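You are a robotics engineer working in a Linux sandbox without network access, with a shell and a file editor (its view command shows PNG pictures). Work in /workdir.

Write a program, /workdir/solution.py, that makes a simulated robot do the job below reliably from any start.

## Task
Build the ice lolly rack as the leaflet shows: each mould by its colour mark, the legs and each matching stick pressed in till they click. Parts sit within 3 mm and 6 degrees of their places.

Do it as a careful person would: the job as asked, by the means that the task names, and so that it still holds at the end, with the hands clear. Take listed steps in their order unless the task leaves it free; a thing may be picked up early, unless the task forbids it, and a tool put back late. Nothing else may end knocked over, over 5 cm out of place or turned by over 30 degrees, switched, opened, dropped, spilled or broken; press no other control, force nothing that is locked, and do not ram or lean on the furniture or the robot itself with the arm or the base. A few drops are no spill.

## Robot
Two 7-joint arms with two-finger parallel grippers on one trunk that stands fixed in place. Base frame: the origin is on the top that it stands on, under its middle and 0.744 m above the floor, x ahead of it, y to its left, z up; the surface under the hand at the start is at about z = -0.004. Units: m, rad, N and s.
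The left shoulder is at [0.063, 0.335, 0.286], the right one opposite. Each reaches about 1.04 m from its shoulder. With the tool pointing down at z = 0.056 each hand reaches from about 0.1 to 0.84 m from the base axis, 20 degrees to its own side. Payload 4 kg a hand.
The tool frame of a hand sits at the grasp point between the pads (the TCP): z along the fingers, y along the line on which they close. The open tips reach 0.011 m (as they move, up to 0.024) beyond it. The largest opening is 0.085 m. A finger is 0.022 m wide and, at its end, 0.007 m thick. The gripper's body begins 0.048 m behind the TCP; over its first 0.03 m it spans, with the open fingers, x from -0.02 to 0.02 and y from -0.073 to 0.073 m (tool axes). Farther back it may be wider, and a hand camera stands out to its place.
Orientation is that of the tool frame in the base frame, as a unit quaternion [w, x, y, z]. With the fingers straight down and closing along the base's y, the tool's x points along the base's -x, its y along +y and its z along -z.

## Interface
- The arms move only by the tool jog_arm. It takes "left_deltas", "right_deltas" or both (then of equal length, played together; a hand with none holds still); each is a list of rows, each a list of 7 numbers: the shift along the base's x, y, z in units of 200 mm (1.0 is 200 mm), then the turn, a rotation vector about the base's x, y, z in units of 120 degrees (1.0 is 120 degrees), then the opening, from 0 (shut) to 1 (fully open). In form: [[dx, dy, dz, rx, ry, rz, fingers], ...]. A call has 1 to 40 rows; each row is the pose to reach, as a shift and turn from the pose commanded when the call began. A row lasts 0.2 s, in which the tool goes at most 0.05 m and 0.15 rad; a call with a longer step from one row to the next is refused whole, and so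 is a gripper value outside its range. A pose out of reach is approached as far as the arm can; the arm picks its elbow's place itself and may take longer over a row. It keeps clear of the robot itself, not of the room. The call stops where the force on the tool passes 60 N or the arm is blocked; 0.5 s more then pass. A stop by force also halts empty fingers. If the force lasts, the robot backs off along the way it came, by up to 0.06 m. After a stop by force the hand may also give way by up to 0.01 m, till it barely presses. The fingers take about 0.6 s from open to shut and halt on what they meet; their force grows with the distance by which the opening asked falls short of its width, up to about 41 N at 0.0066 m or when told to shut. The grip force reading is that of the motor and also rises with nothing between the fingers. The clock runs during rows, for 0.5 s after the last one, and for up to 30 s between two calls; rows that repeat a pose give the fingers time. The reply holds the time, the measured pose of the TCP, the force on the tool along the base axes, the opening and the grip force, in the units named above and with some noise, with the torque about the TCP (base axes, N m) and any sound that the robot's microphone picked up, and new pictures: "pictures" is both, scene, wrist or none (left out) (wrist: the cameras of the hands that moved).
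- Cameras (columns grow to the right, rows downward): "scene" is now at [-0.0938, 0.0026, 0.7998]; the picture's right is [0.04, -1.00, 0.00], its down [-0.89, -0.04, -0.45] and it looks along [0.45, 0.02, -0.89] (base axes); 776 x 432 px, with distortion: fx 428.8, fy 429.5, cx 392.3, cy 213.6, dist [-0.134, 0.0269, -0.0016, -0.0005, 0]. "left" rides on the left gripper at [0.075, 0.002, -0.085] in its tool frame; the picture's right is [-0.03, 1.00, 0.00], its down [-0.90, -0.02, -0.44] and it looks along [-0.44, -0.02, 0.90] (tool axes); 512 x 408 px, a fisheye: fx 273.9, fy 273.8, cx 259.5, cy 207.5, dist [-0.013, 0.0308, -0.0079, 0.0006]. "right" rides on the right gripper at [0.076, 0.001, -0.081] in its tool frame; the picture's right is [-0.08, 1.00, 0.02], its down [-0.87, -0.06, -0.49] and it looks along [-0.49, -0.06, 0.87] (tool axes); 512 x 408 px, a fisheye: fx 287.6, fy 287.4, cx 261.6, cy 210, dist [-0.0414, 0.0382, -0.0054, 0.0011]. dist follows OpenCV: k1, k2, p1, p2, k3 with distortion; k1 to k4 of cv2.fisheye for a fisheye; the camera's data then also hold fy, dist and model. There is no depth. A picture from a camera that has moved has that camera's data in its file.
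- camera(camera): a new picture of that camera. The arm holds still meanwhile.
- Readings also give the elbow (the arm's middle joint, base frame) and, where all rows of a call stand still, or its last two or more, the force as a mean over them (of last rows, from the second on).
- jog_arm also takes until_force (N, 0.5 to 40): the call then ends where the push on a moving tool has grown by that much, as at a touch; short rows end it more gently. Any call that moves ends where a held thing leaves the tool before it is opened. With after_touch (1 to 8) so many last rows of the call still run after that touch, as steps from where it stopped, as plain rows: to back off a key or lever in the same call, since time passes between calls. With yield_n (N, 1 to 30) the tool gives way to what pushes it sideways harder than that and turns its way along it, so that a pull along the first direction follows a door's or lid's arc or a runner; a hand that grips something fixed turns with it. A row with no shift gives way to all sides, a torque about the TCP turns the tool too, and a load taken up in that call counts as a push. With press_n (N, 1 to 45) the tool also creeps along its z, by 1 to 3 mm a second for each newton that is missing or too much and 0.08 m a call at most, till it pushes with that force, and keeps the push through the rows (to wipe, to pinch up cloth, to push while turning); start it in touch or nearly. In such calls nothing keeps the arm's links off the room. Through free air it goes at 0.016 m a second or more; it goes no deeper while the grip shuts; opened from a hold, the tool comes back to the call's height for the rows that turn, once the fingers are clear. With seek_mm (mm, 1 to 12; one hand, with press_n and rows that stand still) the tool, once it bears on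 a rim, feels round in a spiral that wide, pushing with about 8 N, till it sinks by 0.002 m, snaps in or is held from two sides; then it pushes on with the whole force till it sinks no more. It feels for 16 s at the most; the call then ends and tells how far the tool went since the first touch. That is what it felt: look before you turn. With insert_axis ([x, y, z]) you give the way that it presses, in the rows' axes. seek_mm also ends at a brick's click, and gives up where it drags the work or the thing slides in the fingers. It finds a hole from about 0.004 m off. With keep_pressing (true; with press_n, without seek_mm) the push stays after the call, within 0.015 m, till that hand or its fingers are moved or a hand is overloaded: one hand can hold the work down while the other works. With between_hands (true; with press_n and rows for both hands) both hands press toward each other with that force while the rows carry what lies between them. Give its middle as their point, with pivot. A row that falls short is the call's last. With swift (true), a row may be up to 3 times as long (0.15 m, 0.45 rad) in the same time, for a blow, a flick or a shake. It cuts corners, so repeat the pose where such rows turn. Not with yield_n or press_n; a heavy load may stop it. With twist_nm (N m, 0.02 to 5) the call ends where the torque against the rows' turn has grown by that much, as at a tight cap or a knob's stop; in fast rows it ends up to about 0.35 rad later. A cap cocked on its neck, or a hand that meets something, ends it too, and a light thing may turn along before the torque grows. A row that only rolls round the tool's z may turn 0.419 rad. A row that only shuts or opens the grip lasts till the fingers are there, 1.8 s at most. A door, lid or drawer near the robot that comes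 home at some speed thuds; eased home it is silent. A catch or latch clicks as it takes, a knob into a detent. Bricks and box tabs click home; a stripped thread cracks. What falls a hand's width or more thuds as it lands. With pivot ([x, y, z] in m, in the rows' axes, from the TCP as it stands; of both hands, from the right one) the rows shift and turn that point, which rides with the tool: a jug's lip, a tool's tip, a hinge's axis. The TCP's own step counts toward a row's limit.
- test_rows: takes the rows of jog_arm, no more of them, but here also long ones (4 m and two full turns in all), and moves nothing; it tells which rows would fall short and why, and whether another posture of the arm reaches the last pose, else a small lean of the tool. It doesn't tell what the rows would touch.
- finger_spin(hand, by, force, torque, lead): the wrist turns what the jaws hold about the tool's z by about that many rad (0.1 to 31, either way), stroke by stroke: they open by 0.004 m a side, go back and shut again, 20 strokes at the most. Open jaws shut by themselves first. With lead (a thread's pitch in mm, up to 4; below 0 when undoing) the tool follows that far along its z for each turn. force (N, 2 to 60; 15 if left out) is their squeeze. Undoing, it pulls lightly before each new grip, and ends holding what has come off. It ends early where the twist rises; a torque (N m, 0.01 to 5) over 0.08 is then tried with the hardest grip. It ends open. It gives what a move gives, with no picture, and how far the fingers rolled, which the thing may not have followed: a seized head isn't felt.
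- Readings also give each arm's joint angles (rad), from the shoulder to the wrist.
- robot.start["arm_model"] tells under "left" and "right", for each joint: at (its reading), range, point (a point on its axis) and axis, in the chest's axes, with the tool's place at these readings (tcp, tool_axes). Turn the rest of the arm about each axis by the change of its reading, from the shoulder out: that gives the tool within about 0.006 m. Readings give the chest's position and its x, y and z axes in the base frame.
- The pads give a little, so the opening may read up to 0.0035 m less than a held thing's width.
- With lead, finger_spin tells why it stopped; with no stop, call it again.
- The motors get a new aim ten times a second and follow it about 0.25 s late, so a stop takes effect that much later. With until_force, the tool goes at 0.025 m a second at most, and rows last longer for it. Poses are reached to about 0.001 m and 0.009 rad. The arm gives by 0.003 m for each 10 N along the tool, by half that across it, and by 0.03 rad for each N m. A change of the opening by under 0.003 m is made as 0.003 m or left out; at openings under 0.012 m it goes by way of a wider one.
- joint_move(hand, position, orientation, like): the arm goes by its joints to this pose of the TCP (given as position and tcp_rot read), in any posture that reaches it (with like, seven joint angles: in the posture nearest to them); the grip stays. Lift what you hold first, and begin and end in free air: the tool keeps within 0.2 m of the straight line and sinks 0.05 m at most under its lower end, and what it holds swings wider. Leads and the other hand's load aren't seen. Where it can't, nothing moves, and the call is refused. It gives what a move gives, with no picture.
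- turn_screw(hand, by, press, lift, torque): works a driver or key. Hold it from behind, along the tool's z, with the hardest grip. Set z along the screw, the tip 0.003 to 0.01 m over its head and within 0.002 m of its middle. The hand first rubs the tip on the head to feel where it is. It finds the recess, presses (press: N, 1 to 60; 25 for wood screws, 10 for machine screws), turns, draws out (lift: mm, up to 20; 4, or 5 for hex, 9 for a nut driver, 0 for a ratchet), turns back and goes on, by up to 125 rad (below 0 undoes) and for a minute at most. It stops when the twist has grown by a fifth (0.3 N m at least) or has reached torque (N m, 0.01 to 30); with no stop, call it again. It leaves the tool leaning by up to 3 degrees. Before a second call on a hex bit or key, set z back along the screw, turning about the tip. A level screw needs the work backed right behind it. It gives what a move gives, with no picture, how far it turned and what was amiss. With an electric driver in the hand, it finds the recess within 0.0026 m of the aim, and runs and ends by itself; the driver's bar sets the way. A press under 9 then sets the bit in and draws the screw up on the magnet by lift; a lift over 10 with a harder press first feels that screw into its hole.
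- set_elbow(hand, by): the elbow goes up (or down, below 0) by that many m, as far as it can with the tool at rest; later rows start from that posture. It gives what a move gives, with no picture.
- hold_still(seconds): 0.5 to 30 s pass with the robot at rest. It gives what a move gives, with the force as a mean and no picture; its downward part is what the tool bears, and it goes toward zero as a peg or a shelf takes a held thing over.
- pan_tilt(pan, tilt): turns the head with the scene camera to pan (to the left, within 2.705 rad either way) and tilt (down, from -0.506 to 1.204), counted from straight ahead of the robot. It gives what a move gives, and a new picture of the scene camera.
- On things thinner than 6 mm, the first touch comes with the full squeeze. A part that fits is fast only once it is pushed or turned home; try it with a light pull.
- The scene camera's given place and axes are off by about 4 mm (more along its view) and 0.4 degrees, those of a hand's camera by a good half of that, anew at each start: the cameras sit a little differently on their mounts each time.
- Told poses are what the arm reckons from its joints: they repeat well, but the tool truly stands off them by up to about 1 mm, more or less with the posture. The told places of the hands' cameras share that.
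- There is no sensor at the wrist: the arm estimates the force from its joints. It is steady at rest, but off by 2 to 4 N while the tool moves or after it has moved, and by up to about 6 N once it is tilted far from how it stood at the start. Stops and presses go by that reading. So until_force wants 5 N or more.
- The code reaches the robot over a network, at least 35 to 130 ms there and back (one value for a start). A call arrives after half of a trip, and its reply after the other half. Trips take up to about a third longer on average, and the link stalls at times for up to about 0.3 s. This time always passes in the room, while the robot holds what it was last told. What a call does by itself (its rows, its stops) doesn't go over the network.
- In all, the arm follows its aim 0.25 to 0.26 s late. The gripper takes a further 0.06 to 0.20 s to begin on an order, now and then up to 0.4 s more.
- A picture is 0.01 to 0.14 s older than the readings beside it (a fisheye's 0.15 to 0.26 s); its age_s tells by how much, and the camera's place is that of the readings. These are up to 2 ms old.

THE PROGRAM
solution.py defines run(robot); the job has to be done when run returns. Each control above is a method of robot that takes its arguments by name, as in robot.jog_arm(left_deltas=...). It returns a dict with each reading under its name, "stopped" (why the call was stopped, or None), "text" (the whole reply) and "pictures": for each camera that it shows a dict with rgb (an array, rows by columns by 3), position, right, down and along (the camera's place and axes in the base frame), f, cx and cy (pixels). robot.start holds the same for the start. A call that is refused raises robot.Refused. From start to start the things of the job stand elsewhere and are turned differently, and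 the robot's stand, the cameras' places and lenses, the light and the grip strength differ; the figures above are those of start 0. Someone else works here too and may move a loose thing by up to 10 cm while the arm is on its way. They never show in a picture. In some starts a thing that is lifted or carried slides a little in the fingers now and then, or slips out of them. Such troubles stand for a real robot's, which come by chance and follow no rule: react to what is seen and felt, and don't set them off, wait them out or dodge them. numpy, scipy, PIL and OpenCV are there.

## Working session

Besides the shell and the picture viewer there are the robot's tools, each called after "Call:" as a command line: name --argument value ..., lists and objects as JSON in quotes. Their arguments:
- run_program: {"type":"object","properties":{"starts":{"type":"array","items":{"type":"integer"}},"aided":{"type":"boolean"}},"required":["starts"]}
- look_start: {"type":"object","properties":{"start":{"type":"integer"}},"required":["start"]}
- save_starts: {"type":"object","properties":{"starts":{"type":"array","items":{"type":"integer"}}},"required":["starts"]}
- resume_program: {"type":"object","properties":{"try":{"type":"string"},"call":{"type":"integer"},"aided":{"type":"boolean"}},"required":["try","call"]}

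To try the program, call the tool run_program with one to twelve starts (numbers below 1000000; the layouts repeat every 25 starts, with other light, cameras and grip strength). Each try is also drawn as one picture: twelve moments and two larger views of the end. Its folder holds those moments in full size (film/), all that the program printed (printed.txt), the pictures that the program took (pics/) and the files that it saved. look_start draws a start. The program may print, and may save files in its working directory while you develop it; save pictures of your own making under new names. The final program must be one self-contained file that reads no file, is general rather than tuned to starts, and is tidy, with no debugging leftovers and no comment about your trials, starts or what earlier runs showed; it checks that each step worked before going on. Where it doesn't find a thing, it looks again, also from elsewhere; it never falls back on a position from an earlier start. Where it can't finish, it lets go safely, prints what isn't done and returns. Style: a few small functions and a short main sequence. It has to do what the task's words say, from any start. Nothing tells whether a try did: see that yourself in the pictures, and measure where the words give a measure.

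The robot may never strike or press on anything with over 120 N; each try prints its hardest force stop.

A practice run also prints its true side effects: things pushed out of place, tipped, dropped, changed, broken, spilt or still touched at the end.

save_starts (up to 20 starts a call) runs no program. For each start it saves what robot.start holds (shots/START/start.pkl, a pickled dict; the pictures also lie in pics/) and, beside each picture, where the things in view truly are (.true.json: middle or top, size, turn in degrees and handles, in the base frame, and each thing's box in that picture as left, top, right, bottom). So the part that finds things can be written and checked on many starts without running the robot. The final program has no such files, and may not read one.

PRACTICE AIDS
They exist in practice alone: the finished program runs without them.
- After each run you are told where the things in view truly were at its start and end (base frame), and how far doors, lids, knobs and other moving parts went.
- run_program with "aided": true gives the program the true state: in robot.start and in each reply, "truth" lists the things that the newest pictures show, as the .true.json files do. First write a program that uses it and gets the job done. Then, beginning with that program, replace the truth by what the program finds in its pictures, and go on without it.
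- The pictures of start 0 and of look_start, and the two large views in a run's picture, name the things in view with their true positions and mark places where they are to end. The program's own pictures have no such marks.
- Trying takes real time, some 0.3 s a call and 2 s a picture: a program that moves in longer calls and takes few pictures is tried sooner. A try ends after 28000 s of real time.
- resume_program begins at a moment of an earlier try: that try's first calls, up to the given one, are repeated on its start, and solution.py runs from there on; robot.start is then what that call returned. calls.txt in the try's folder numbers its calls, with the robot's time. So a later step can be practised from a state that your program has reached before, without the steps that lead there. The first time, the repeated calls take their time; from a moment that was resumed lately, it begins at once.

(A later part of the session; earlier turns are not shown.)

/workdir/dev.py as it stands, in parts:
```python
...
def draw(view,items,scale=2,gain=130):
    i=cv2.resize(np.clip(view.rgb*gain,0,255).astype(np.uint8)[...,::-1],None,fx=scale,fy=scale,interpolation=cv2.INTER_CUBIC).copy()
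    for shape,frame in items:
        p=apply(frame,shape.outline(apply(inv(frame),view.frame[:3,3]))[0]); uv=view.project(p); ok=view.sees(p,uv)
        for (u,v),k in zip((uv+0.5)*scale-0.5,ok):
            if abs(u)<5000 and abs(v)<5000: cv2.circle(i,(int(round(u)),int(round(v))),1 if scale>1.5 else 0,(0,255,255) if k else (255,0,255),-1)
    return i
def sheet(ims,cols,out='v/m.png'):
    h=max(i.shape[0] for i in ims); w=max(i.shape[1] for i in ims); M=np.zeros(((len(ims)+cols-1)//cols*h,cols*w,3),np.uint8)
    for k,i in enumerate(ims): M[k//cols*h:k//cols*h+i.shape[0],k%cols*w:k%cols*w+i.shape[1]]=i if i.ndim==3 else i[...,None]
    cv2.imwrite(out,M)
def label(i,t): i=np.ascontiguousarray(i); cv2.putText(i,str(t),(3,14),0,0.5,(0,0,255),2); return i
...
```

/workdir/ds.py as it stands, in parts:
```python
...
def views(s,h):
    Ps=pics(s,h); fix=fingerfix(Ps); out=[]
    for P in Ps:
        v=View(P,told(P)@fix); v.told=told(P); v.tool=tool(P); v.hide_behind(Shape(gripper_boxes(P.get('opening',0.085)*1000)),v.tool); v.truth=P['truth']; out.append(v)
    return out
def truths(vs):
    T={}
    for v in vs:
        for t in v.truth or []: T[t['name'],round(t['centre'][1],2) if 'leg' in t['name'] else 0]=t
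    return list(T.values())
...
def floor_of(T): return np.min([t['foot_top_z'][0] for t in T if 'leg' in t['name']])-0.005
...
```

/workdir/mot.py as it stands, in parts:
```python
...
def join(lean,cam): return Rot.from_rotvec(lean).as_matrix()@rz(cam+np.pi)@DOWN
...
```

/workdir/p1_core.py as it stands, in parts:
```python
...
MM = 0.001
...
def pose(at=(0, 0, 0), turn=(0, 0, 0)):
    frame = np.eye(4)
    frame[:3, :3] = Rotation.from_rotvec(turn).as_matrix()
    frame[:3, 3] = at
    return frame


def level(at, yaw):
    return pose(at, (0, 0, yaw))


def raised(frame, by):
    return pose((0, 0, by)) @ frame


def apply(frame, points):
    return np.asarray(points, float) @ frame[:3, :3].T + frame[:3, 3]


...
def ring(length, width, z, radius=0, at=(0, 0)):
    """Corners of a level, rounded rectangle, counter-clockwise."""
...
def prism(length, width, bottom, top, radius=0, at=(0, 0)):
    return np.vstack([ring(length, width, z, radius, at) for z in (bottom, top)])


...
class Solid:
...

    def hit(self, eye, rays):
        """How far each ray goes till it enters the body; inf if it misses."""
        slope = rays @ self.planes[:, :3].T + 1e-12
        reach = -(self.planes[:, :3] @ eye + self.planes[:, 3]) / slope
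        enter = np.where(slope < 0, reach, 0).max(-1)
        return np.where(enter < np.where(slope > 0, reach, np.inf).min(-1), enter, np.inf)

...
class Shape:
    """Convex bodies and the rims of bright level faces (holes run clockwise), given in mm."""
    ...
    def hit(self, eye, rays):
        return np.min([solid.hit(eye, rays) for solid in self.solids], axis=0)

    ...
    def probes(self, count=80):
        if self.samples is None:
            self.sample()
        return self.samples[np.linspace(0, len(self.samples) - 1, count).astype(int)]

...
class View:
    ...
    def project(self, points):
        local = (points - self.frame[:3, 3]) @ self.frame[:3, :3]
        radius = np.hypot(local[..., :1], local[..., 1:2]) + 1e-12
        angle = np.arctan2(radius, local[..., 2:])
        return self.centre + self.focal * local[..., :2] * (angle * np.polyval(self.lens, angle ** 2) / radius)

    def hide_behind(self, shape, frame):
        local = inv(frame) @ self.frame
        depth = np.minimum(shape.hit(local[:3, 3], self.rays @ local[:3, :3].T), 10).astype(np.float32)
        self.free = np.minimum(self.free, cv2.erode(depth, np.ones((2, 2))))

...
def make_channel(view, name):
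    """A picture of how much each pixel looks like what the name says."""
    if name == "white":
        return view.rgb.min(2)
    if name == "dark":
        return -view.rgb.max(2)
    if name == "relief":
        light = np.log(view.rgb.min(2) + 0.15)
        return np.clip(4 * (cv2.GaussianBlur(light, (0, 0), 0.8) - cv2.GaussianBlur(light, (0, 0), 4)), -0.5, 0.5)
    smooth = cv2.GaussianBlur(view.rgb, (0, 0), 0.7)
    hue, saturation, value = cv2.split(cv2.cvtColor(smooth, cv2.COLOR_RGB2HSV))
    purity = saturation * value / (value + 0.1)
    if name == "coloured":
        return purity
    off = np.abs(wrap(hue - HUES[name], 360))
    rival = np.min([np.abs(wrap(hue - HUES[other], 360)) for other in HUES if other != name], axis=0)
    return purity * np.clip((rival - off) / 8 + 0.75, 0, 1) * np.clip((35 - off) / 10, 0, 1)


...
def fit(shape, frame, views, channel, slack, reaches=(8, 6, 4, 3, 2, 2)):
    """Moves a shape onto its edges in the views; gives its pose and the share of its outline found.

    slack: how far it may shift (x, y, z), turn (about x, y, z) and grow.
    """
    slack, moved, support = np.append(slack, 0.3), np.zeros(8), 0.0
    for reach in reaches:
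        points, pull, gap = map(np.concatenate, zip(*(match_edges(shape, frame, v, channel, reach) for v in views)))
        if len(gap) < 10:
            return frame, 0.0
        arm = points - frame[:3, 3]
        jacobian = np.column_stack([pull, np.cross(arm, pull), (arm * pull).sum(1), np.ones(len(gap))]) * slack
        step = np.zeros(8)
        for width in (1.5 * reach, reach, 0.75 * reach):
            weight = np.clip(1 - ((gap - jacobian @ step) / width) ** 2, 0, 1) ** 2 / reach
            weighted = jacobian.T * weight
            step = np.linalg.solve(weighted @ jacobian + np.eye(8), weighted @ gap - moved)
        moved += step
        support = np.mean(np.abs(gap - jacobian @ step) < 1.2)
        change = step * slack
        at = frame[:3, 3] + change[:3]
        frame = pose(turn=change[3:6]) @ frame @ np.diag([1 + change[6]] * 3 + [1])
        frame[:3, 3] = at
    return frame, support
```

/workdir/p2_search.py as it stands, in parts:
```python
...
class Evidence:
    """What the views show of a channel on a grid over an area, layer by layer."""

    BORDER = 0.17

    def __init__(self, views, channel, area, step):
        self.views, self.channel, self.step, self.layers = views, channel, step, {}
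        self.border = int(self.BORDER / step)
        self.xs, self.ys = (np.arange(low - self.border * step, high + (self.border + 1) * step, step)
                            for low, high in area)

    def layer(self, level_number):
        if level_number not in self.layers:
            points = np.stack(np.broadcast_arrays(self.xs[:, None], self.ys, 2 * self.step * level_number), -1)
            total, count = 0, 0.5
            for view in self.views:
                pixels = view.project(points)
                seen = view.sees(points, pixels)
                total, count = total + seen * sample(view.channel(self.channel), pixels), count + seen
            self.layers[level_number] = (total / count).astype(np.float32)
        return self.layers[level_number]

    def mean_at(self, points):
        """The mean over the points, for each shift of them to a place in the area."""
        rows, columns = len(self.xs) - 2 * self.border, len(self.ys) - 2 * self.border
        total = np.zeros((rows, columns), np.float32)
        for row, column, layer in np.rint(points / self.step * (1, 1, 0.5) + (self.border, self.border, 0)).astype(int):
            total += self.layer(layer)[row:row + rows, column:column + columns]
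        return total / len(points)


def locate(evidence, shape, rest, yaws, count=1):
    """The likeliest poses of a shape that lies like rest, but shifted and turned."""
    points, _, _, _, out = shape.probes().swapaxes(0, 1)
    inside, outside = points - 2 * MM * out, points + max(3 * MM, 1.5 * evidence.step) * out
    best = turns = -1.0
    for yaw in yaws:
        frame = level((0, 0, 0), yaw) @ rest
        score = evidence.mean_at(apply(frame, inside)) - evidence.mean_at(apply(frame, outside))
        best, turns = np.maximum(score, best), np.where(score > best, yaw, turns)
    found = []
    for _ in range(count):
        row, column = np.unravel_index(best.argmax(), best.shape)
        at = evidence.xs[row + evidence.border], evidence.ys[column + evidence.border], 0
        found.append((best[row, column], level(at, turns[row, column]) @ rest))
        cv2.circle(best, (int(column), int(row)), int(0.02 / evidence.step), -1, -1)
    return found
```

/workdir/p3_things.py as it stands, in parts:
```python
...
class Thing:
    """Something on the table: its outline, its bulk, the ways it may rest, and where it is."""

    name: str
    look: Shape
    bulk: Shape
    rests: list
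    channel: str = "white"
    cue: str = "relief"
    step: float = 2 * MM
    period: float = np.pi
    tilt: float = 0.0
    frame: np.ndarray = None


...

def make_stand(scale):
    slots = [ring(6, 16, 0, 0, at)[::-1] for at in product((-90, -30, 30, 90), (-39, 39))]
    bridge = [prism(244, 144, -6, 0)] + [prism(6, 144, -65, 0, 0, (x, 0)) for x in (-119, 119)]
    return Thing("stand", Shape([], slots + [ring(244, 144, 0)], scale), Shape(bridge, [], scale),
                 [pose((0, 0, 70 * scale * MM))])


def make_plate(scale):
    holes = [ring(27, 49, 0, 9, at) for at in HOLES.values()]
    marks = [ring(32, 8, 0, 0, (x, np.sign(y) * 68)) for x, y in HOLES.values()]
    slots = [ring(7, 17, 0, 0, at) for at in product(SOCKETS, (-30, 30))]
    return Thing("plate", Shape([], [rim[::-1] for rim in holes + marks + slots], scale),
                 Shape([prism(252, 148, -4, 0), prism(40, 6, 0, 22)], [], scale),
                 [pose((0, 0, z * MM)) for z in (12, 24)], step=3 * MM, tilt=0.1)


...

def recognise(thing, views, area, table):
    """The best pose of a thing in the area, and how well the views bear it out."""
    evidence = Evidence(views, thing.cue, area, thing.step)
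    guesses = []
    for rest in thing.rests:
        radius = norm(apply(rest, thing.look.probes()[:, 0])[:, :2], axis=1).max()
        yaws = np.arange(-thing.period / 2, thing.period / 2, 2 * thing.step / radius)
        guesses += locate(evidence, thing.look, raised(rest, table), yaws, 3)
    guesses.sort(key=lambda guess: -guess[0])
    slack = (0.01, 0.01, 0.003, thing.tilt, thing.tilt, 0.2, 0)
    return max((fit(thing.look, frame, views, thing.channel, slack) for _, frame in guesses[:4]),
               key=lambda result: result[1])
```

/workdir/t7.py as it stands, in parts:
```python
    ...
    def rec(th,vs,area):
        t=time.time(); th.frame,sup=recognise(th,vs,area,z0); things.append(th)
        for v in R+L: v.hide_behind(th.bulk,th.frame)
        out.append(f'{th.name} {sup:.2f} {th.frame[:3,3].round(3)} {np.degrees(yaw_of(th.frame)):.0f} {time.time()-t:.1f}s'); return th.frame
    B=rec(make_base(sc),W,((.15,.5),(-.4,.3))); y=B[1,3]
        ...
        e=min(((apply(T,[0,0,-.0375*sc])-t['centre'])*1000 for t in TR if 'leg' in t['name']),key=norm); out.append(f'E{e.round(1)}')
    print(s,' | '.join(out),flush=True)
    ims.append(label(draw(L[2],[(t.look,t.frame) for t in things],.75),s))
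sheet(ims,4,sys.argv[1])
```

```bash
cd /workdir && python - <<'E'
s=open('p2_search.py').read()
s=s.replace('''    BORDER = 0.17

    def __init__(self, views, channel, area, step):''','''    def __init__(self, views, channel, area, step, border):''').replace("int(self.BORDER / step)","int(border / step) + 4")
open('p2_search.py','w').write(s)
s=open('p3_things.py').read()
s=s.replace("evidence = Evidence(views, thing.cue, area, thing.step)","evidence = Evidence(views, thing.cue, area, thing.step, norm(thing.look.probes()[:, 0], axis=1).max())")
open('p3_things.py','w').write(s)
E
export OMP_NUM_THREADS=1; (python t7.py v/m.png 100 101 102 103 104 105 106 107 108 109 110 > a.txt & python t7.py v/m2.png 111 112 113 115 116 118 119 120 121 123 124 > b.txt; wait); cat a.txt b.txt
```

```text
100 base 0.71 [ 0.345 -0.075  0.016] -83 0.6s | leaflet 0.79 [ 0.537 -0.052 -0.004] 7 1.0s | stand 0.28 [0.401 0.238 0.068] -83 0.6s | h67.0 | plate 0.69 [ 0.239 -0.271  0.015] -77 0.8s | E[ 1.2  1.1 -0.8] | leg 0.88 [0.25  0.257 0.092] -64 0.3s | E[ 0.3  0.1 -1.7] | leg 0.96 [0.25  0.257 0.092] -64 0.3s | E[-0.3  0.5 -2.3]
101 base 0.71 [0.355 0.112 0.014] -58 0.5s | leaflet 0.95 [ 0.518  0.134 -0.   ] 1 0.9s | stand 0.25 [0.398 0.426 0.06 ] 87 0.5s | h66.5 | plate 0.91 [ 0.175 -0.115  0.011] 77 0.7s | E[ 0.1  0.6 -1.6] | leg 0.79 [0.257 0.416 0.082] -86 0.3s | E[ 0.3  0.5 -1.8] | leg 0.79 [0.256 0.417 0.083] -88 0.3s | E[-1.2  1.2 -1.3]
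102 base 0.70 [ 0.36  -0.137  0.009] -88 0.5s | leaflet 0.81 [ 0.539 -0.145 -0.006] 1 0.9s | stand 0.28 [0.394 0.207 0.054] 1 0.5s | h67.4 | plate 0.86 [ 0.233 -0.515  0.008] 66 0.8s | E[ 0.   0.2 -2.5] | leg 0.88 [0.31  0.125 0.077] -88 0.3s | E[ 0.5  0.6 -1.3] | leg 0.94 [0.31  0.125 0.076] -88 0.3s | E[ 0.6  0.6 -1.5]
103 base 0.71 [0.373 0.136 0.014] -88 0.5s | leaflet 0.96 [0.549 0.117 0.001] -4 0.9s | stand 0.31 [0.46  0.428 0.062] 86 0.5s | h67.2 | plate 0.82 [ 0.188 -0.076  0.014] -74 0.7s | E[-0.2  0.7 -0.8] | leg 0.91 [0.311 0.398 0.085] -4 0.3s | E[ 0.1  0.6 -2. ] | leg 0.99 [0.311 0.397 0.085] -4 0.3s | E[ 0.1  0.5 -2.2]
104 base 0.71 [ 0.314 -0.05   0.012] 86 0.5s | leaflet 0.99 [ 0.507 -0.063 -0.004] -3 0.9s | stand 0.19 [0.41  0.203 0.064] 88 0.5s | h70.3 | plate 0.87 [ 0.293 -0.517  0.012] 37 0.7s | E[ 0.8  0.4 -3. ] | leg 0.88 [0.27  0.22  0.085] -85 0.3s | E[ 0.9  0.3 -1.7] | leg 0.96 [0.27  0.221 0.085] -85 0.3s | E[ 0.7  0.5 -2.3]
105 base 0.76 [ 0.347 -0.159  0.01 ] 87 0.6s | leaflet 0.83 [ 0.54  -0.17  -0.008] -3 0.9s | stand 0.28 [0.455 0.14  0.062] 87 0.6s | h66.3 | plate 0.76 [ 0.192 -0.499  0.011] -90 0.9s | E[ 0.3 -0.2 -2.1] | leg 0.89 [0.305 0.17  0.087] -69 0.3s | E[ 0.1  0.4 -3. ] | leg 0.95 [0.305 0.17  0.088] -69 0.3s | E[ 0.1  0.5 -2.8]
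106 base 0.88 [0.339 0.066 0.011] 3 0.5s | leaflet 0.90 [ 0.533  0.077 -0.006] 3 1.0s | stand 0.21 [0.396 0.396 0.062] 89 0.5s | h65.2 | plate 0.89 [ 0.203 -0.153  0.009] 5 0.8s | E[ 0.3  0.  -3.2] | leg 0.84 [0.24  0.367 0.088] 82 0.3s | E[ 0.3 -0.1 -3.3] | leg 0.81 [0.241 0.368 0.088] 82 0.3s | E[ 0.6  1.4 -2.8]
107 base 0.72 [0.352 0.118 0.016] -85 0.5s | leaflet 0.99 [0.546 0.133 0.001] 5 0.9s | stand 0.28 [0.415 0.429 0.06 ] -85 0.5s | h66.3 | plate 0.80 [ 0.232 -0.159  0.014] 45 0.7s | E[ 0.6  0.4 -2.3] | leg 0.91 [0.27  0.455 0.082] 48 0.3s | E[ 0.3 -0.3 -1.8] | leg 0.97 [0.271 0.455 0.082] 48 0.3s | E[ 0.5 -0.4 -1.5]
108 base 0.73 [0.346 0.1   0.016] -89 0.5s | leaflet 0.94 [ 0.541  0.103 -0.002] 1 0.9s | stand 0.26 [0.415 0.422 0.069] -88 0.6s | h68.3 | plate 0.90 [ 0.186 -0.135  0.015] 6 0.9s | E[ 0.1  0.4 -2.8] | leg 0.91 [0.263 0.365 0.091] -40 0.3s | E[-0.1  0.6 -2.1] | leg 0.96 [0.263 0.365 0.091] -40 0.3s | E[-0.3  0.8 -2.1]
109 base 0.66 [0.325 0.115 0.016] -85 0.5s | leaflet 0.74 [ 0.52   0.133 -0.007] 5 0.9s | stand 0.29 [0.39  0.427 0.066] -85 0.5s | h65.8 | plate 0.93 [ 0.18  -0.053  0.013] -74 0.9s | E[-0.9  0.5 -0.5] | leg 0.86 [0.216 0.435 0.09 ] 2 0.3s | E[-0.4  0.7 -2.9] | leg 0.92 [0.216 0.435 0.09 ] 2 0.3s | E[-0.4  0.8 -2.8]
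110 base 0.66 [ 0.363 -0.197  0.009] -87 0.5s | leaflet 0.78 [ 0.561 -0.185 -0.009] 3 1.0s | stand 0.18 [0.395 0.056 0.065] 2 0.5s | h73.0 | plate 0.78 [ 0.199 -0.52   0.005] 3 0.7s | E[ 0.3 -0.  -4.9] | leg 0.83 [0.275 0.165 0.082] -79 0.3s | E[ 0.4  0.5 -1.1] | leg 0.92 [0.276 0.165 0.081] -79 0.3s | E[ 0.5  1.1 -1.6]
111 base 0.74 [0.327 0.122 0.011] 87 0.6s | leaflet 0.99 [ 0.522  0.11  -0.003] -4 1.2s | stand 0.32 [0.432 0.417 0.059] 79 0.5s | h67.7 | plate 0.89 [ 0.186 -0.173  0.011] 88 0.7s | E[ 1.  -0.2 -3.7] | leg 0.90 [0.29  0.417 0.081] 55 0.3s | E[ 0.6 -0.2 -0.9] | leg 0.92 [0.29  0.417 0.081] 55 0.3s | E[ 0.8 -0.4 -0.9]
112 base 0.73 [0.31  0.12  0.011] -89 0.6s | leaflet 0.90 [ 0.505  0.122 -0.005] 1 1.0s | stand 0.22 [0.389 0.436 0.066] 81 0.5s | h70.1 | plate 0.84 [ 0.147 -0.167  0.012] 13 0.8s | E[ 0.4 -0.3 -3. ] | leg 0.86 [0.231 0.414 0.086] -7 0.3s | E[-0.4 -0.3 -2.3] | leg 0.92 [0.231 0.414 0.086] -7 0.3s | E[-0.3 -0.2 -1.9]
113 base 0.68 [ 0.251 -0.237  0.018] 84 0.6s | leaflet 0.93 [ 0.445 -0.256  0.001] -6 0.9s | stand 0.23 [0.345 0.101 0.07 ] 88 0.6s | h69.2 | plate 0.90 [ 0.05  -0.576  0.017] -31 0.7s | E[ 0.4  0.2 -4.1] | leg 0.90 [0.187 0.155 0.092] -73 0.3s | E[ 0.3 -0.5 -0.7] | leg 0.98 [0.187 0.155 0.092] -73 0.3s | E[ 0.4 -0.1 -0.8]
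115 base 0.64 [0.343 0.042 0.016] -86 0.5s | leaflet 0.85 [ 0.537  0.055 -0.001] 4 0.8s | stand 0.32 [0.406 0.351 0.062] -86 0.5s | h66.5 | plate 0.86 [ 0.227 -0.137  0.014] 25 0.7s | E[-0.2 -0.3 -1.2] | leg 0.90 [0.254 0.366 0.084] -91 0.3s | E[ 0.1 -0.3 -1.3] | leg 0.93 [0.254 0.366 0.084] -91 0.3s | E[-0.1 -0.3 -1.6]
116 base 0.68 [0.352 0.129 0.009] -79 0.5s | leaflet 0.82 [ 0.539  0.124 -0.007] -3 1.0s | stand 0.27 [0.449 0.436 0.056] 86 0.6s | h68.4 | plate 0.62 [ 0.157 -0.078  0.004] -87 0.7s | E[-0.9  0.1 -3.1] | leg 0.88 [0.321 0.488 0.075] 47 0.3s | E[ 0.6  0.2 -3.5] | leg 0.86 [0.321 0.488 0.075] 47 0.3s | E[ 0.9  0.4 -3.5]
118 base 0.76 [0.336 0.029 0.013] -69 0.5s | leaflet 0.99 [ 0.514  0.062 -0.002] 7 0.9s | stand 0.27 [0.376 0.354 0.058] -83 0.5s | h65.9 | plate 0.96 [ 0.207 -0.169  0.01 ] -3 0.8s | E[-0.   0.3 -2.3] | leg 0.89 [0.228 0.294 0.081] 56 0.3s | E[-0.2  0.1 -2.7] | leg 0.94 [0.227 0.294 0.08 ] 56 0.3s | E[-0.6 -0.1 -3.2]
119 base 0.86 [0.363 0.138 0.01 ] -2 0.6s | leaflet 0.85 [ 0.557  0.13  -0.008] -1 0.9s | stand 0.19 [0.467 0.375 0.064] 89 0.5s | h67.3 | plate 0.87 [ 0.201 -0.084  0.01 ] 58 0.8s | E[-0.2 -0.4 -2.4] | leg 0.83 [0.304 0.41  0.087] -77 0.3s | E[ 0.6  0.3 -3.1] | leg 0.89 [0.303 0.411 0.086] -77 0.3s | E[ 0.2  0.7 -4. ]
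120 base 0.69 [ 0.237 -0.251  0.017] 84 0.5s | leaflet 0.99 [ 0.43  -0.272  0.001] -6 1.0s | stand 0.34 [0.342 0.024 0.062] 84 0.5s | h65.5 | plate 0.88 [ 0.086 -0.549  0.016] -90 0.7s | E[-0.3 -0.2 -3.3] | leg 0.90 [0.189 0.1   0.085] -4 0.3s | E[-1.   0.6 -2. ] | leg 0.96 [0.189 0.099 0.085] -4 0.3s | E[-1.2  0.5 -2.2]
121 base 0.72 [ 0.389 -0.185  0.011] 87 0.5s | leaflet 0.98 [ 0.556 -0.162 -0.002] 7 1.0s | stand 0.22 [0.429 0.073 0.064] -85 0.5s | h71.2 | plate 0.92 [ 0.251 -0.487  0.011] 2 0.8s | E[ 0.5 -0.4 -2.5] | leg 0.89 [0.261 0.144 0.084] 62 0.3s | E[-0.2 -0.4 -1.8] | leg 0.95 [0.261 0.144 0.084] 62 0.3s | E[ 0.1 -0.2 -1.6]
123 base 0.66 [ 0.319 -0.069  0.01 ] -88 0.5s | leaflet 0.93 [ 0.513 -0.06  -0.005] 2 1.0s | stand 0.24 [0.536 0.354 0.067] -88 0.5s | h74.1 | plate 0.94 [ 0.236 -0.467  0.01 ] 80 0.7s | E[ 0.8 -0.6 -2.5] | leg 0.84 [0.25  0.184 0.083] 84 0.3s | E[-0.2 -0.  -2.6] | leg 0.89 [0.25  0.184 0.083] 84 0.3s | E[ 0.1  0.5 -2.6]
124 base 0.67 [ 0.341 -0.224  0.015] -89 0.6s | leaflet 0.89 [ 0.536 -0.223 -0.006] -0 0.9s | stand 0.16 [0.29  0.111 0.069] 88 0.5s | h69.9 | plate 0.79 [ 0.185 -0.535  0.013] 42 0.7s | E[ 0.6  0.8 -3.8] | leg 0.88 [0.266 0.031 0.092] -8 0.3s | E[ 0.2  0.5 -1.2] | leg 0.93 [0.266 0.031 0.091] -8 0.3s | E[-0.1  0.4 -1.4]
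```

```bash
cd /workdir && cat > t8.py <<'E'
from ds import *
ims=[]
for s,x,y,yaw in ((100,.401,.238,-83),(101,.398,.426,87),(106,.396,.396,89),(107,.415,.429,-85),(119,.46,.43,89),(124,.41,.09,90)):
    L=views(s,'left'); TR=truths(L); sc=[t for t in TR if 'leg' in t['name']][0]['size'][2]/.099; z0=floor_of(TR)
    F=level((x,y,z0+.005+.062*sc),np.radians(yaw))
    u=np.arange(-.16,.16,.001)*sc; w=np.arange(.11,-.11,-.001)*sc
    X=apply(F,np.stack(np.broadcast_arrays(u[None],w[:,None],0.),-1))
    for v in (L[1],L[2],L[5],L[6],L[7]):
        uv=v.project(X).astype(np.float32)
        i=np.clip(cv2.remap(v.rgb,uv[...,0],uv[...,1],cv2.INTER_LINEAR)*170,0,255).astype(np.uint8)[...,::-1].copy()
        cv2.rectangle(i,(160-122,110-72),(160+122,110+72),(0,255,255))
        for a,b in product((-90,-30,30,90),(-39,39)): cv2.circle(i,(160+a,110+b),1,(0,0,255),-1)
        ims.append(label(i,f'{s} {sc:.2f}'))
sheet(ims,5)
E
python t8.py
```

```text
(no output)
```

View /workdir/v/m.png

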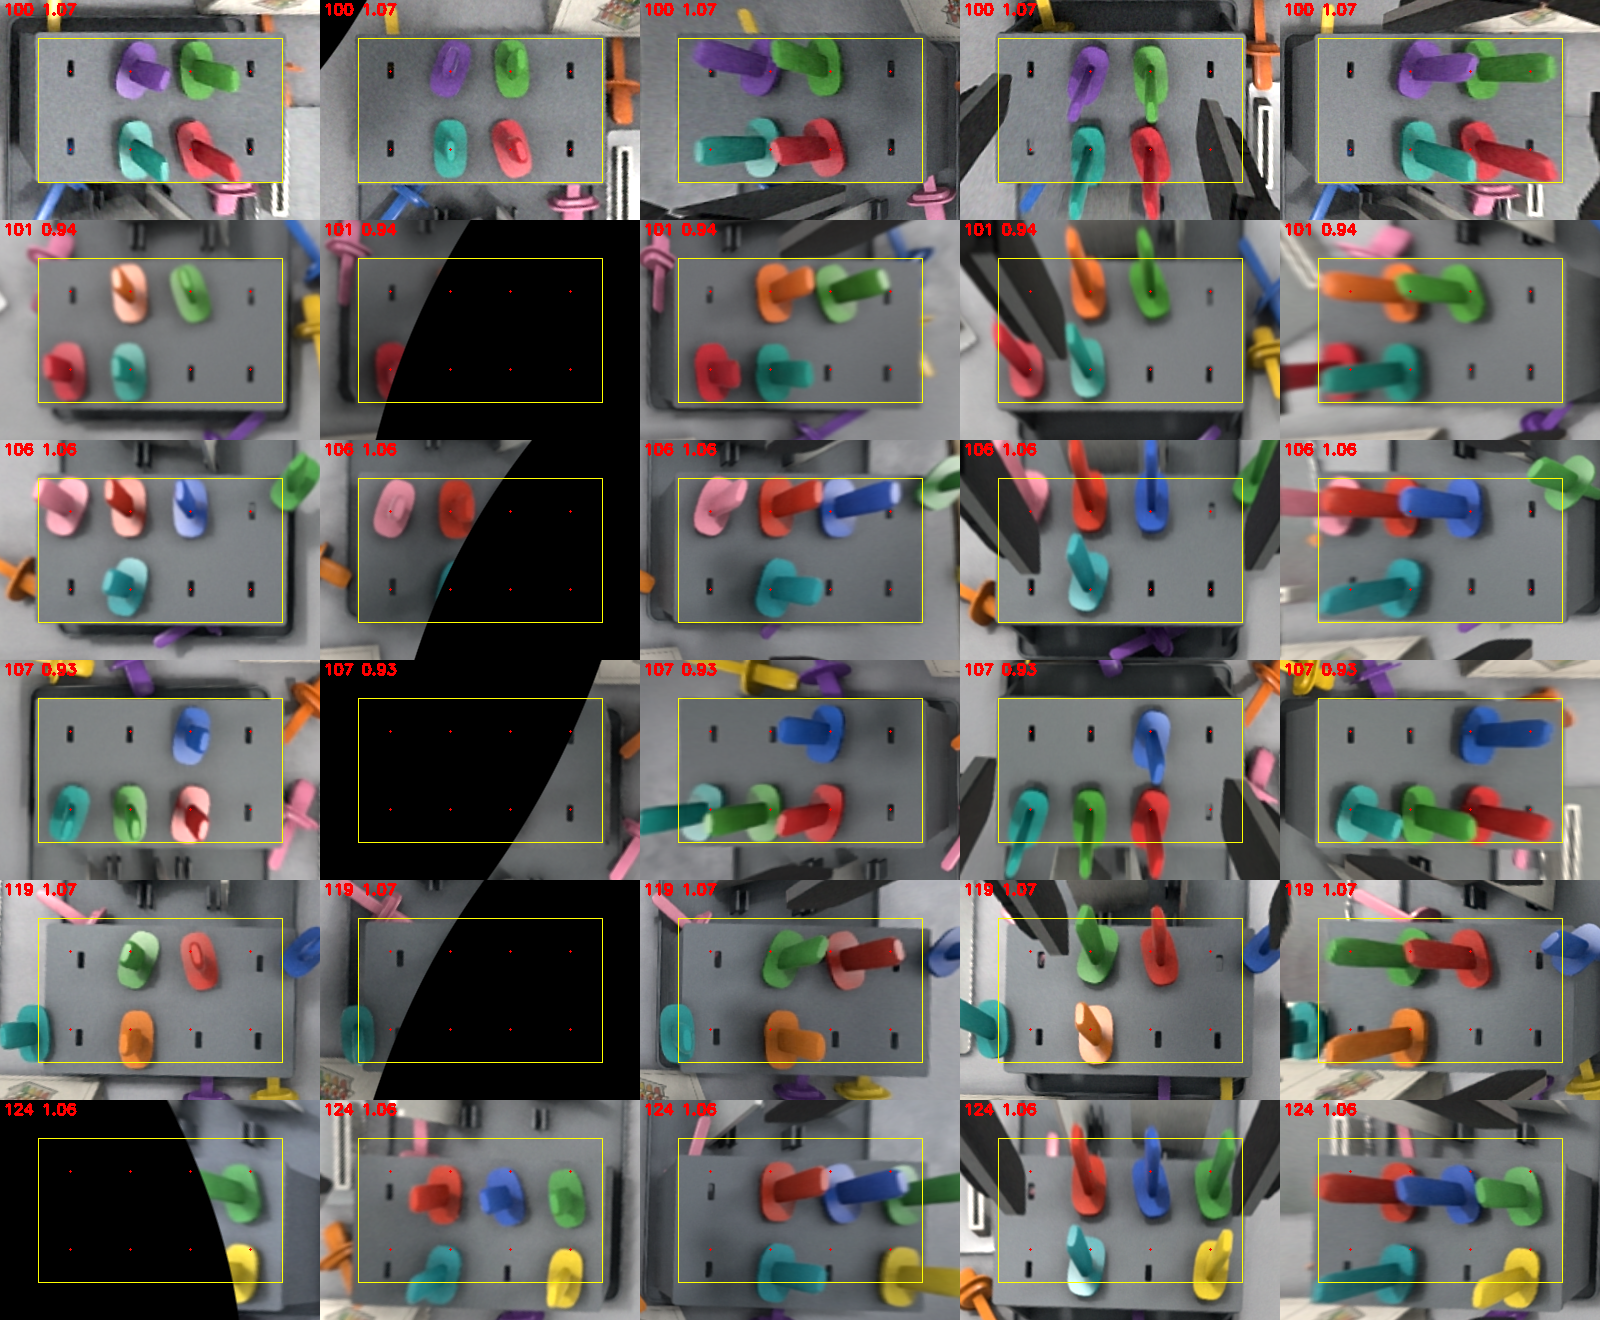

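```bash
cd /workdir && python - <<'E'
s=open('p1_core.py').read()
s=s.replace('''    smooth = cv2.GaussianBlur(view.rgb''','''    if name == "edges":
        light = cv2.GaussianBlur(np.log(view.rgb.mean(2) + 0.15), (0, 0), 1.0)
        return np.tanh(np.hypot(*np.gradient(light)) / 0.05)
    smooth = cv2.GaussianBlur(view.rgb''')
s=s.replace('''    def hit(self, eye, rays):
        """How far each ray goes till it enters the body; inf if it misses."""
        slope = rays @ self.planes[:, :3].T + 1e-12
        reach = -(self.planes[:, :3] @ eye + self.planes[:, 3]) / slope''','''    def hit(self, eye, rays, grown=0.0):
        """How far each ray goes till it enters the body; inf if it misses."""
        slope = rays @ self.planes[:, :3].T + 1e-12
        reach = -(self.planes[:, :3] @ eye + self.planes[:, 3] - grown) / slope''')
s=s.replace('''    def hit(self, eye, rays):
        return np.min([solid.hit(eye, rays) for''','''    def hit(self, eye, rays, grown):
        return np.min([solid.hit(eye, rays, grown) for''')
s=s.replace("self.rays @ local[:3, :3].T), 10)","self.rays @ local[:3, :3].T, 2 * MM), 10)")
open('p1_core.py','w').write(s)
s=open('p3_things.py').read()
s=s.replace("slots = [ring(6, 16, 0, 0, at)[::-1] for","slots = [ring(10, 20, 0, 0, at) for")
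s=s.replace("slots + [ring(244, 144, 0)], scale), Shape(bridge, [], scale),\n                 [pose((0, 0, 70 * scale * MM))])","slots + [ring(248, 148, 0), ring(240, 140, 0)[::-1]], scale),\n                 Shape(bridge, [], scale), [pose((0, 0, 67 * scale * MM))], \"edges\", \"edges\")")
open('p3_things.py','w').write(s)
s=open('p2_search.py').read()
s=s.replace("2 * self.step * level_number","self.step * level_number").replace("points / self.step * (1, 1, 0.5)","points / self.step")
open('p2_search.py','w').write(s)
s=open('t7.py').read()
s=s.replace("draw(L[2],[(t.look,t.frame) for t in things]","draw(L[3 if 0 else 5],[(t.look,t.frame) for t in things]").replace("print(s,' | '.join(out)","print(s,' | '.join(out[2:4]+out[6:])")
open('t7.py','w').write(s)
E
export OMP_NUM_THREADS=1; (python t7.py v/m.png 100 101 102 103 104 105 106 107 108 109 110 > a.txt & python t7.py v/m2.png 111 112 113 115 116 118 119 120 121 123 124 > b.txt; wait); cat a.txt b.txt
```

```text
100 stand 0.39 [0.446 0.301 0.068] 7 0.5s | h66.7 | leg 0.91 [0.25  0.257 0.093] -64 0.4s | E[ 0.3  0.1 -1.6] | leg 0.85 [0.244 0.188 0.092] 6 0.3s | E[-0.5 -0.3 -2.5]
101 stand 0.32 [0.36  0.478 0.06 ] -3 0.5s | h65.7 | leg 0.78 [0.257 0.417 0.083] -86 0.4s | E[ 0.3  0.6 -1.6] | leg 0.74 [0.256 0.49  0.082] -2 0.3s | E[ 0.   1.  -2.5]
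102 stand 0.34 [0.394 0.207 0.054] 1 0.5s | h67.5 | leg 0.89 [0.31  0.125 0.077] -88 0.4s | E[ 0.5  0.6 -1.3] | leg 0.88 [0.299 0.194 0.076] 1 0.3s | E[ 0.7 -0.3 -1.6]
103 stand 0.36 [0.514 0.477 0.062] -4 0.5s | h67.1 | leg 0.91 [0.311 0.398 0.085] -4 0.5s | E[ 0.1  0.6 -2. ] | leg 0.88 [0.329 0.463 0.086] 2 0.4s | E[ 0.3  0.8 -1.9]
104 stand 0.35 [0.417 0.265 0.062] 87 0.5s | h67.5 | leg 0.88 [0.27  0.22  0.085] -85 0.4s | E[ 0.8  0.3 -1.7] | leg 0.85 [0.27  0.293 0.085] -7 0.3s | E[ 0.8  0.4 -1.9]
105 stand 0.36 [0.512 0.194 0.062] -3 0.5s | h66.4 | leg 0.90 [0.305 0.17  0.087] -69 0.4s | E[ 0.1  0.4 -3. ] | leg 1.00 [0.307 0.173 0.09 ] -69 0.3s | E[ 2.3  2.6 -0.6]
106 stand 0.33 [0.397 0.396 0.064] 89 0.5s | h66.3 | leg 0.83 [0.24  0.367 0.088] 82 0.4s | E[ 0.3 -0.1 -3.3] | leg 0.75 [0.235 0.444 0.087] -2 0.3s | E[-0.2  1.  -3.4]
107 stand 0.32 [0.413 0.43  0.064] -86 0.5s | h69.9 | leg 0.90 [0.27  0.455 0.082] 48 0.4s | E[ 0.3 -0.3 -1.7] | leg 0.93 [0.271 0.455 0.082] 48 0.3s | E[ 1.1 -0.2 -1.3]
108 stand 0.31 [0.416 0.421 0.069] -88 0.5s | h68.2 | leg 0.92 [0.263 0.365 0.091] -40 0.4s | E[-0.1  0.6 -2.2] | leg 1.00 [0.263 0.365 0.091] -40 0.3s | E[ 0.1  0.8 -2.3]
109 stand 0.33 [0.547 0.462 0.066] -86 0.5s | h65.9 | leg 0.85 [0.216 0.435 0.09 ] 2 0.4s | E[-0.4  0.7 -3. ] | leg 0.93 [0.216 0.435 0.091] 2 0.3s | E[ 0.2  1.3 -1.9]
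110 stand 0.29 [0.392 0.163 0.058] 3 0.5s | h66.2 | leg 0.82 [0.275 0.164 0.082] -79 0.4s | E[ 0.4  0.5 -1.1] | leg 0.78 [0.302 0.073 0.081] 79 0.3s | E[ 0.7  0.3 -1.6]
111 stand 0.40 [0.437 0.415 0.059] 79 0.5s | h67.4 | leg 0.90 [0.29  0.417 0.081] 55 0.4s | E[ 0.6 -0.3 -1. ] | leg 0.86 [0.3   0.479 0.081] -11 0.3s | E[-0.   0.1 -0.8]
112 stand 0.34 [0.534 0.413 0.062] 83 0.5s | h66.3 | leg 0.86 [0.231 0.499 0.086] -86 0.4s | E[-0.3  0.4 -2.1] | leg 0.87 [0.231 0.501 0.085] -85 0.3s | E[-0.2  1.5 -2.6]
113 stand 0.33 [0.345 0.101 0.072] 89 0.5s | h71.3 | leg 0.92 [0.187 0.155 0.092] -73 0.4s | E[ 0.3 -0.5 -0.6] | leg 1.00 [0.187 0.155 0.092] -73 0.3s | E[ 0.3 -0.1 -0.6]
115 stand 0.35 [0.361 0.398 0.062] 4 0.5s | h66.7 | leg 0.89 [0.254 0.366 0.084] -91 0.4s | E[ 0.1 -0.3 -1.3] | leg 0.88 [0.27  0.304 0.084] 4 0.3s | E[-0.6 -0.3 -1.5]
116 stand 0.33 [0.409 0.488 0.054] -4 0.5s | h66.0 | leg 0.88 [0.321 0.488 0.075] 47 0.4s | E[ 0.6  0.2 -3.4] | leg 0.77 [0.29  0.389 0.076] 42 0.3s | E[ 0.4  0.1 -3.3]
118 stand 0.34 [0.375 0.353 0.061] -83 0.5s | h68.2 | leg 0.89 [0.228 0.294 0.081] 56 0.4s | E[-0.3  0.1 -2.7] | leg 0.90 [0.227 0.295 0.081] 57 0.3s | E[-0.6  0.8 -3. ]
119 stand 0.32 [0.518 0.38  0.061] -2 0.5s | h64.8 | leg 0.84 [0.304 0.41  0.087] -77 0.4s | E[ 0.6  0.3 -3.1] | leg 1.00 [0.306 0.412 0.09 ] -77 0.3s | E[ 3.2  1.6 -0.4]
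120 stand 0.36 [0.341 0.024 0.064] 84 0.5s | h67.7 | leg 0.91 [0.189 0.1   0.085] -4 0.4s | E[-1.   0.6 -2. ] | leg 0.91 [0.188 0.1   0.086] -5 0.3s | E[-1.6  1.3 -1.4]
121 stand 0.32 [0.424 0.135 0.06 ] -84 0.5s | h67.1 | leg 0.89 [0.261 0.144 0.084] 62 0.4s | E[-0.3 -0.4 -1.9] | leg 0.89 [0.282 0.062 0.084] 10 0.3s | E[ 0.1  0.1 -1.9]
123 stand 0.32 [0.445 0.188 0.059] 3 0.5s | h66.1 | leg 0.84 [0.25  0.184 0.083] 84 0.4s | E[-0.3 -0.  -2.6] | leg 0.83 [0.231 0.261 0.083] 61 0.3s | E[-0.5 -0.2 -3.1]
124 stand 0.37 [0.438 0.091 0.066] 88 0.5s | h67.2 | leg 0.88 [0.266 0.031 0.092] -8 0.4s | E[ 0.2  0.5 -1.1] | leg 0.87 [0.267 0.145 0.091] 82 0.3s | E[-0.3  0.4 -1.4]
```

```bash
cd /workdir && python - <<'E'
s=open('p1_core.py').read()
s=s.replace('''    if name == "edges":
        light = cv2.GaussianBlur(np.log(view.rgb.mean(2) + 0.15), (0, 0), 1.0)
        return np.tanh(np.hypot(*np.gradient(light)) / 0.05)
''','')
s=s.replace('''    if name == "coloured":
        return purity
''','''    if name == "plain":
        return -np.maximum(np.tanh(np.hypot(*np.gradient(np.log(value + 0.15))) / 0.05), purity > 0.3)
''')
s=s.replace("self.rays @ local[:3, :3].T, 2 * MM), 10)","self.rays @ local[:3, :3].T, 3 * MM), 10)")
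s=s.replace("support = np.mean(np.abs(gap - jacobian @ step) < 1.2)","support = np.sum(np.abs(gap - jacobian @ step) < 1.2) / (len(gap) + 15 * len(views))")
open('p1_core.py','w').write(s)
s=open('p3_things.py').read()
a=s.index('def make_stand'); b=s.index('def make_plate')
s=s[:a]+'''def make_stand(scale):
    """The bridge that holds the sticks: plain, but for its rim and its eight slots."""
    slots = list(product((-90, -30, 30, 90), (-39, 39), [0]))
    plain = list(product((-114, -60, 0, 60, 114), range(-64, 65, 16), [0]))
    rim = list(product(range(-110, 111, 20), (-72, 72), [0])) + list(product((-122, 122), range(-60, 61, 20), [0]))
    bridge = [prism(244, 144, -6, 0)] + [prism(6, 144, -65, 0, 0, (x, 0)) for x in (-119, 119)]
    return Thing("stand", Shape([], [ring(6, 16, 0, 0, at)[::-1] for at in slots], scale), Shape(bridge, [], scale),
                 [pose((0, 0, 67 * scale * MM))], cue="plain",
                 probes=[np.array(points) * scale * MM for points in (plain, 5 * slots + rim)])


'''+s[b:]
s=s.replace('''    frame: np.ndarray = None
''','''    probes: list = None
    frame: np.ndarray = None

    def __post_init__(self):
        if self.probes is None:
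            points, _, _, _, out = self.look.probes().swapaxes(0, 1)
            self.probes = [points - 2 * MM * out, points + 1.5 * self.step * out]
''')
a=s.index('def recognise')
s=s[:a]+'''def recognise(thing, views, area, table):
    """The best pose of a thing in the area, and how well the views bear it out."""
    radius = norm(thing.probes[1], axis=1).max()
    evidence = Evidence(views, thing.cue, area, thing.step, radius)
    yaws = np.arange(-thing.period / 2, thing.period / 2, 2 * thing.step / radius)
    guesses = [guess for rest in thing.rests for guess in locate(evidence, thing.probes, raised(rest, table), yaws)]
    slack = (0.01, 0.01, 0.003, thing.tilt, thing.tilt, 0.2, 0)
    fits = [(score, *fit(thing.look, frame, views, thing.channel, slack))
            for score, frame in sorted(guesses, key=lambda guess: -guess[0])[:4]]
    recognise.debug=[(round(float(a),2),round(float(c),2)) for a,b,c in fits]
    return max(fits, key=lambda result: result[0] * result[2])[1:]
'''
open('p3_things.py','w').write(s)
s=open('p2_search.py').read()
s=s.replace("def locate(evidence, shape, rest, yaws, count=1):","def locate(evidence, probes, rest, yaws, count=3):")
s=s.replace('''    points, _, _, _, out = shape.probes().swapaxes(0, 1)
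    inside, outside = points - 2 * MM * out, points + max(3 * MM, 1.5 * evidence.step) * out
''','''    inside, outside = probes
''')
open('p2_search.py','w').write(s)
s=open('t7.py').read()
s=s.replace("{time.time()-t:.1f}s","{recognise.debug if th.name==\"stand\" else \"\"}")
open('t7.py','w').write(s)
E
export OMP_NUM_THREADS=1; (python t7.py v/m.png 100 101 102 103 104 105 106 107 108 109 110 > a.txt & python t7.py v/m2.png 111 112 113 115 116 118 119 120 121 123 124 > b.txt; wait); cat a.txt b.txt | sed 's/leg \(0...\) [^|]*|/\1/g'
```

```text
100 stand 0.51 [0.403 0.238 0.067] -83 [(0.44, 0.51), (0.32, 0.34), (0.32, 0.33)] | h66.5 | 0.72 E[ 0.3  0.1 -1.5] | 0.69 E[-0.4 -0.3 -2.4]
101 stand 0.47 [0.401 0.426 0.059] 86 [(0.51, 0.47), (0.38, 0.38), (0.34, 0.29)] | h65.4 | 0.59 E[ 0.3  0.7 -1.5] | 0.57 E[ 0.   1.  -2.5]
102 stand 0.43 [0.439 0.158 0.054] -89 [(0.44, 0.43), (0.36, 0.41), (0.3, 0.4)] | h67.9 | 0.72 E[ 0.5  0.6 -1.3] | 0.70 E[ 0.7 -0.3 -1.6]
103 stand 0.49 [0.463 0.427 0.062] 86 [(0.49, 0.49), (0.4, 0.36), (0.29, 0.36)] | h67.0 | 0.73 E[ 0.1  0.6 -2.1] | 0.69 E[ 0.3  0.8 -1.9]
104 stand 0.24 [0.415 0.263 0.066] 86 [(0.37, 0.24), (0.33, 0.16), (0.31, 0.28)] | h71.4 | 0.73 E[ 0.8  0.3 -1.7] | 0.70 E[ 0.8  0.4 -1.8]
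105 stand 0.51 [0.459 0.14  0.062] 87 [(0.49, 0.51), (0.35, 0.42), (0.35, 0.09)] | h66.0 | 0.73 E[ 0.1  0.4 -3. ] | 0.72 E[-0.1 -0.6 -3.1]
106 stand 0.46 [0.394 0.397 0.063] 89 [(0.5, 0.46), (0.36, 0.39), (0.33, 0.3)] | h65.4 | 0.67 E[ 0.3 -0.1 -3.3] | 0.58 E[-0.2  1.  -3.3]
107 stand 0.45 [0.412 0.429 0.06 ] -85 [(0.51, 0.45), (0.39, 0.36), (0.37, 0.27)] | h66.2 | 0.68 E[ 0.3 -0.3 -1.7] | 0.68 E[ 0.  -0.  -1.7]
108 stand 0.49 [0.414 0.42  0.066] -87 [(0.47, 0.49), (0.35, 0.31), (0.31, 0.44)] | h65.9 | 0.68 E[-0.2  0.6 -1.5] | 0.76 E[-0.1  0.6 -2.1]
109 stand 0.51 [0.394 0.427 0.066] -85 [(0.45, 0.51), (0.34, 0.32), (0.32, 0.34)] | h65.7 | 0.68 E[-0.3 -0.1 -3.2] | 0.70 E[-0.4  0.7 -2.9]
110 stand 0.23 [0.435 0.113 0.064] -87 [(0.35, 0.23), (0.29, 0.21), (0.29, 0.18)] | h72.0 | 0.65 E[ 0.4  0.5 -1.1] | 0.62 E[ 0.7  0.3 -1.6]
111 stand 0.46 [0.434 0.414 0.058] 79 [(0.43, 0.46), (0.33, 0.32), (0.27, 0.29)] | h66.8 | 0.69 E[ 0.6 -0.2 -1. ] | 0.66 E[-0.   0.1 -0.8]
112 stand 0.38 [0.387 0.435 0.063] 83 [(0.37, 0.38), (0.28, 0.31), (0.28, 0.27)] | h67.0 | 0.69 E[-0.3  0.4 -2.2] | 0.71 E[-0.3 -0.3 -2.3]
113 stand 0.49 [0.344 0.1   0.069] 89 [(0.51, 0.49), (0.37, 0.38), (0.37, 0.36)] | h67.9 | 0.74 E[ 0.3 -0.5 -0.6] | 0.71 E[ 0.7 -0.3 -0.3]
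115 stand 0.50 [0.409 0.351 0.062] -86 [(0.47, 0.5), (0.32, 0.35), (0.29, 0.37)] | h66.5 | 0.70 E[ 0.1 -0.2 -1.3] | 0.69 E[-0.6 -0.3 -1.5]
116 stand 0.52 [0.45  0.436 0.054] 86 [(0.48, 0.52), (0.36, 0.39), (0.35, 0.35)] | h65.9 | 0.68 E[ 0.6  0.2 -3.4] | 0.62 E[ 0.4  0.1 -3.3]
118 stand 0.51 [0.373 0.353 0.059] -83 [(0.5, 0.51), (0.37, 0.42), (0.35, 0.34)] | h66.0 | 0.69 E[-0.3  0.1 -2.8] | 0.69 E[ 0.4 -0.2 -2.1]
119 stand 0.50 [0.47  0.438 0.061] 88 [(0.44, 0.5), (0.32, 0.36), (0.32, 0.38)] | h64.7 | 0.70 E[ 0.6  0.2 -3. ] | 0.57 E[ 0.5  0.5 -3.5]
120 stand 0.63 [0.338 0.024 0.062] 84 [(0.48, 0.63), (0.39, 0.54), (0.33, 0.43)] | h65.6 | 0.66 E[-0.6 -0.2 -2.3] | 0.68 E[-1.   0.5 -2. ]
121 stand 0.33 [0.421 0.131 0.06 ] -84 [(0.4, 0.33), (0.34, 0.25), (0.32, 0.32)] | h67.4 | 0.71 E[-0.3 -0.4 -1.8] | 0.71 E[ 0.1  0.1 -2. ]
123 stand 0.27 [0.395 0.241 0.064] -88 [(0.44, 0.27), (0.34, 0.15), (0.33, 0.24)] | h70.8 | 0.68 E[-0.3 -0.  -2.6] | 0.64 E[-0.6 -0.3 -3.1]
124 stand 0.37 [0.434 0.089 0.067] 88 [(0.45, 0.37), (0.36, 0.38), (0.34, 0.13)] | h67.7 | 0.72 E[ 0.2  0.4 -1.1] | 0.69 E[-0.3  0.3 -1.5]
```

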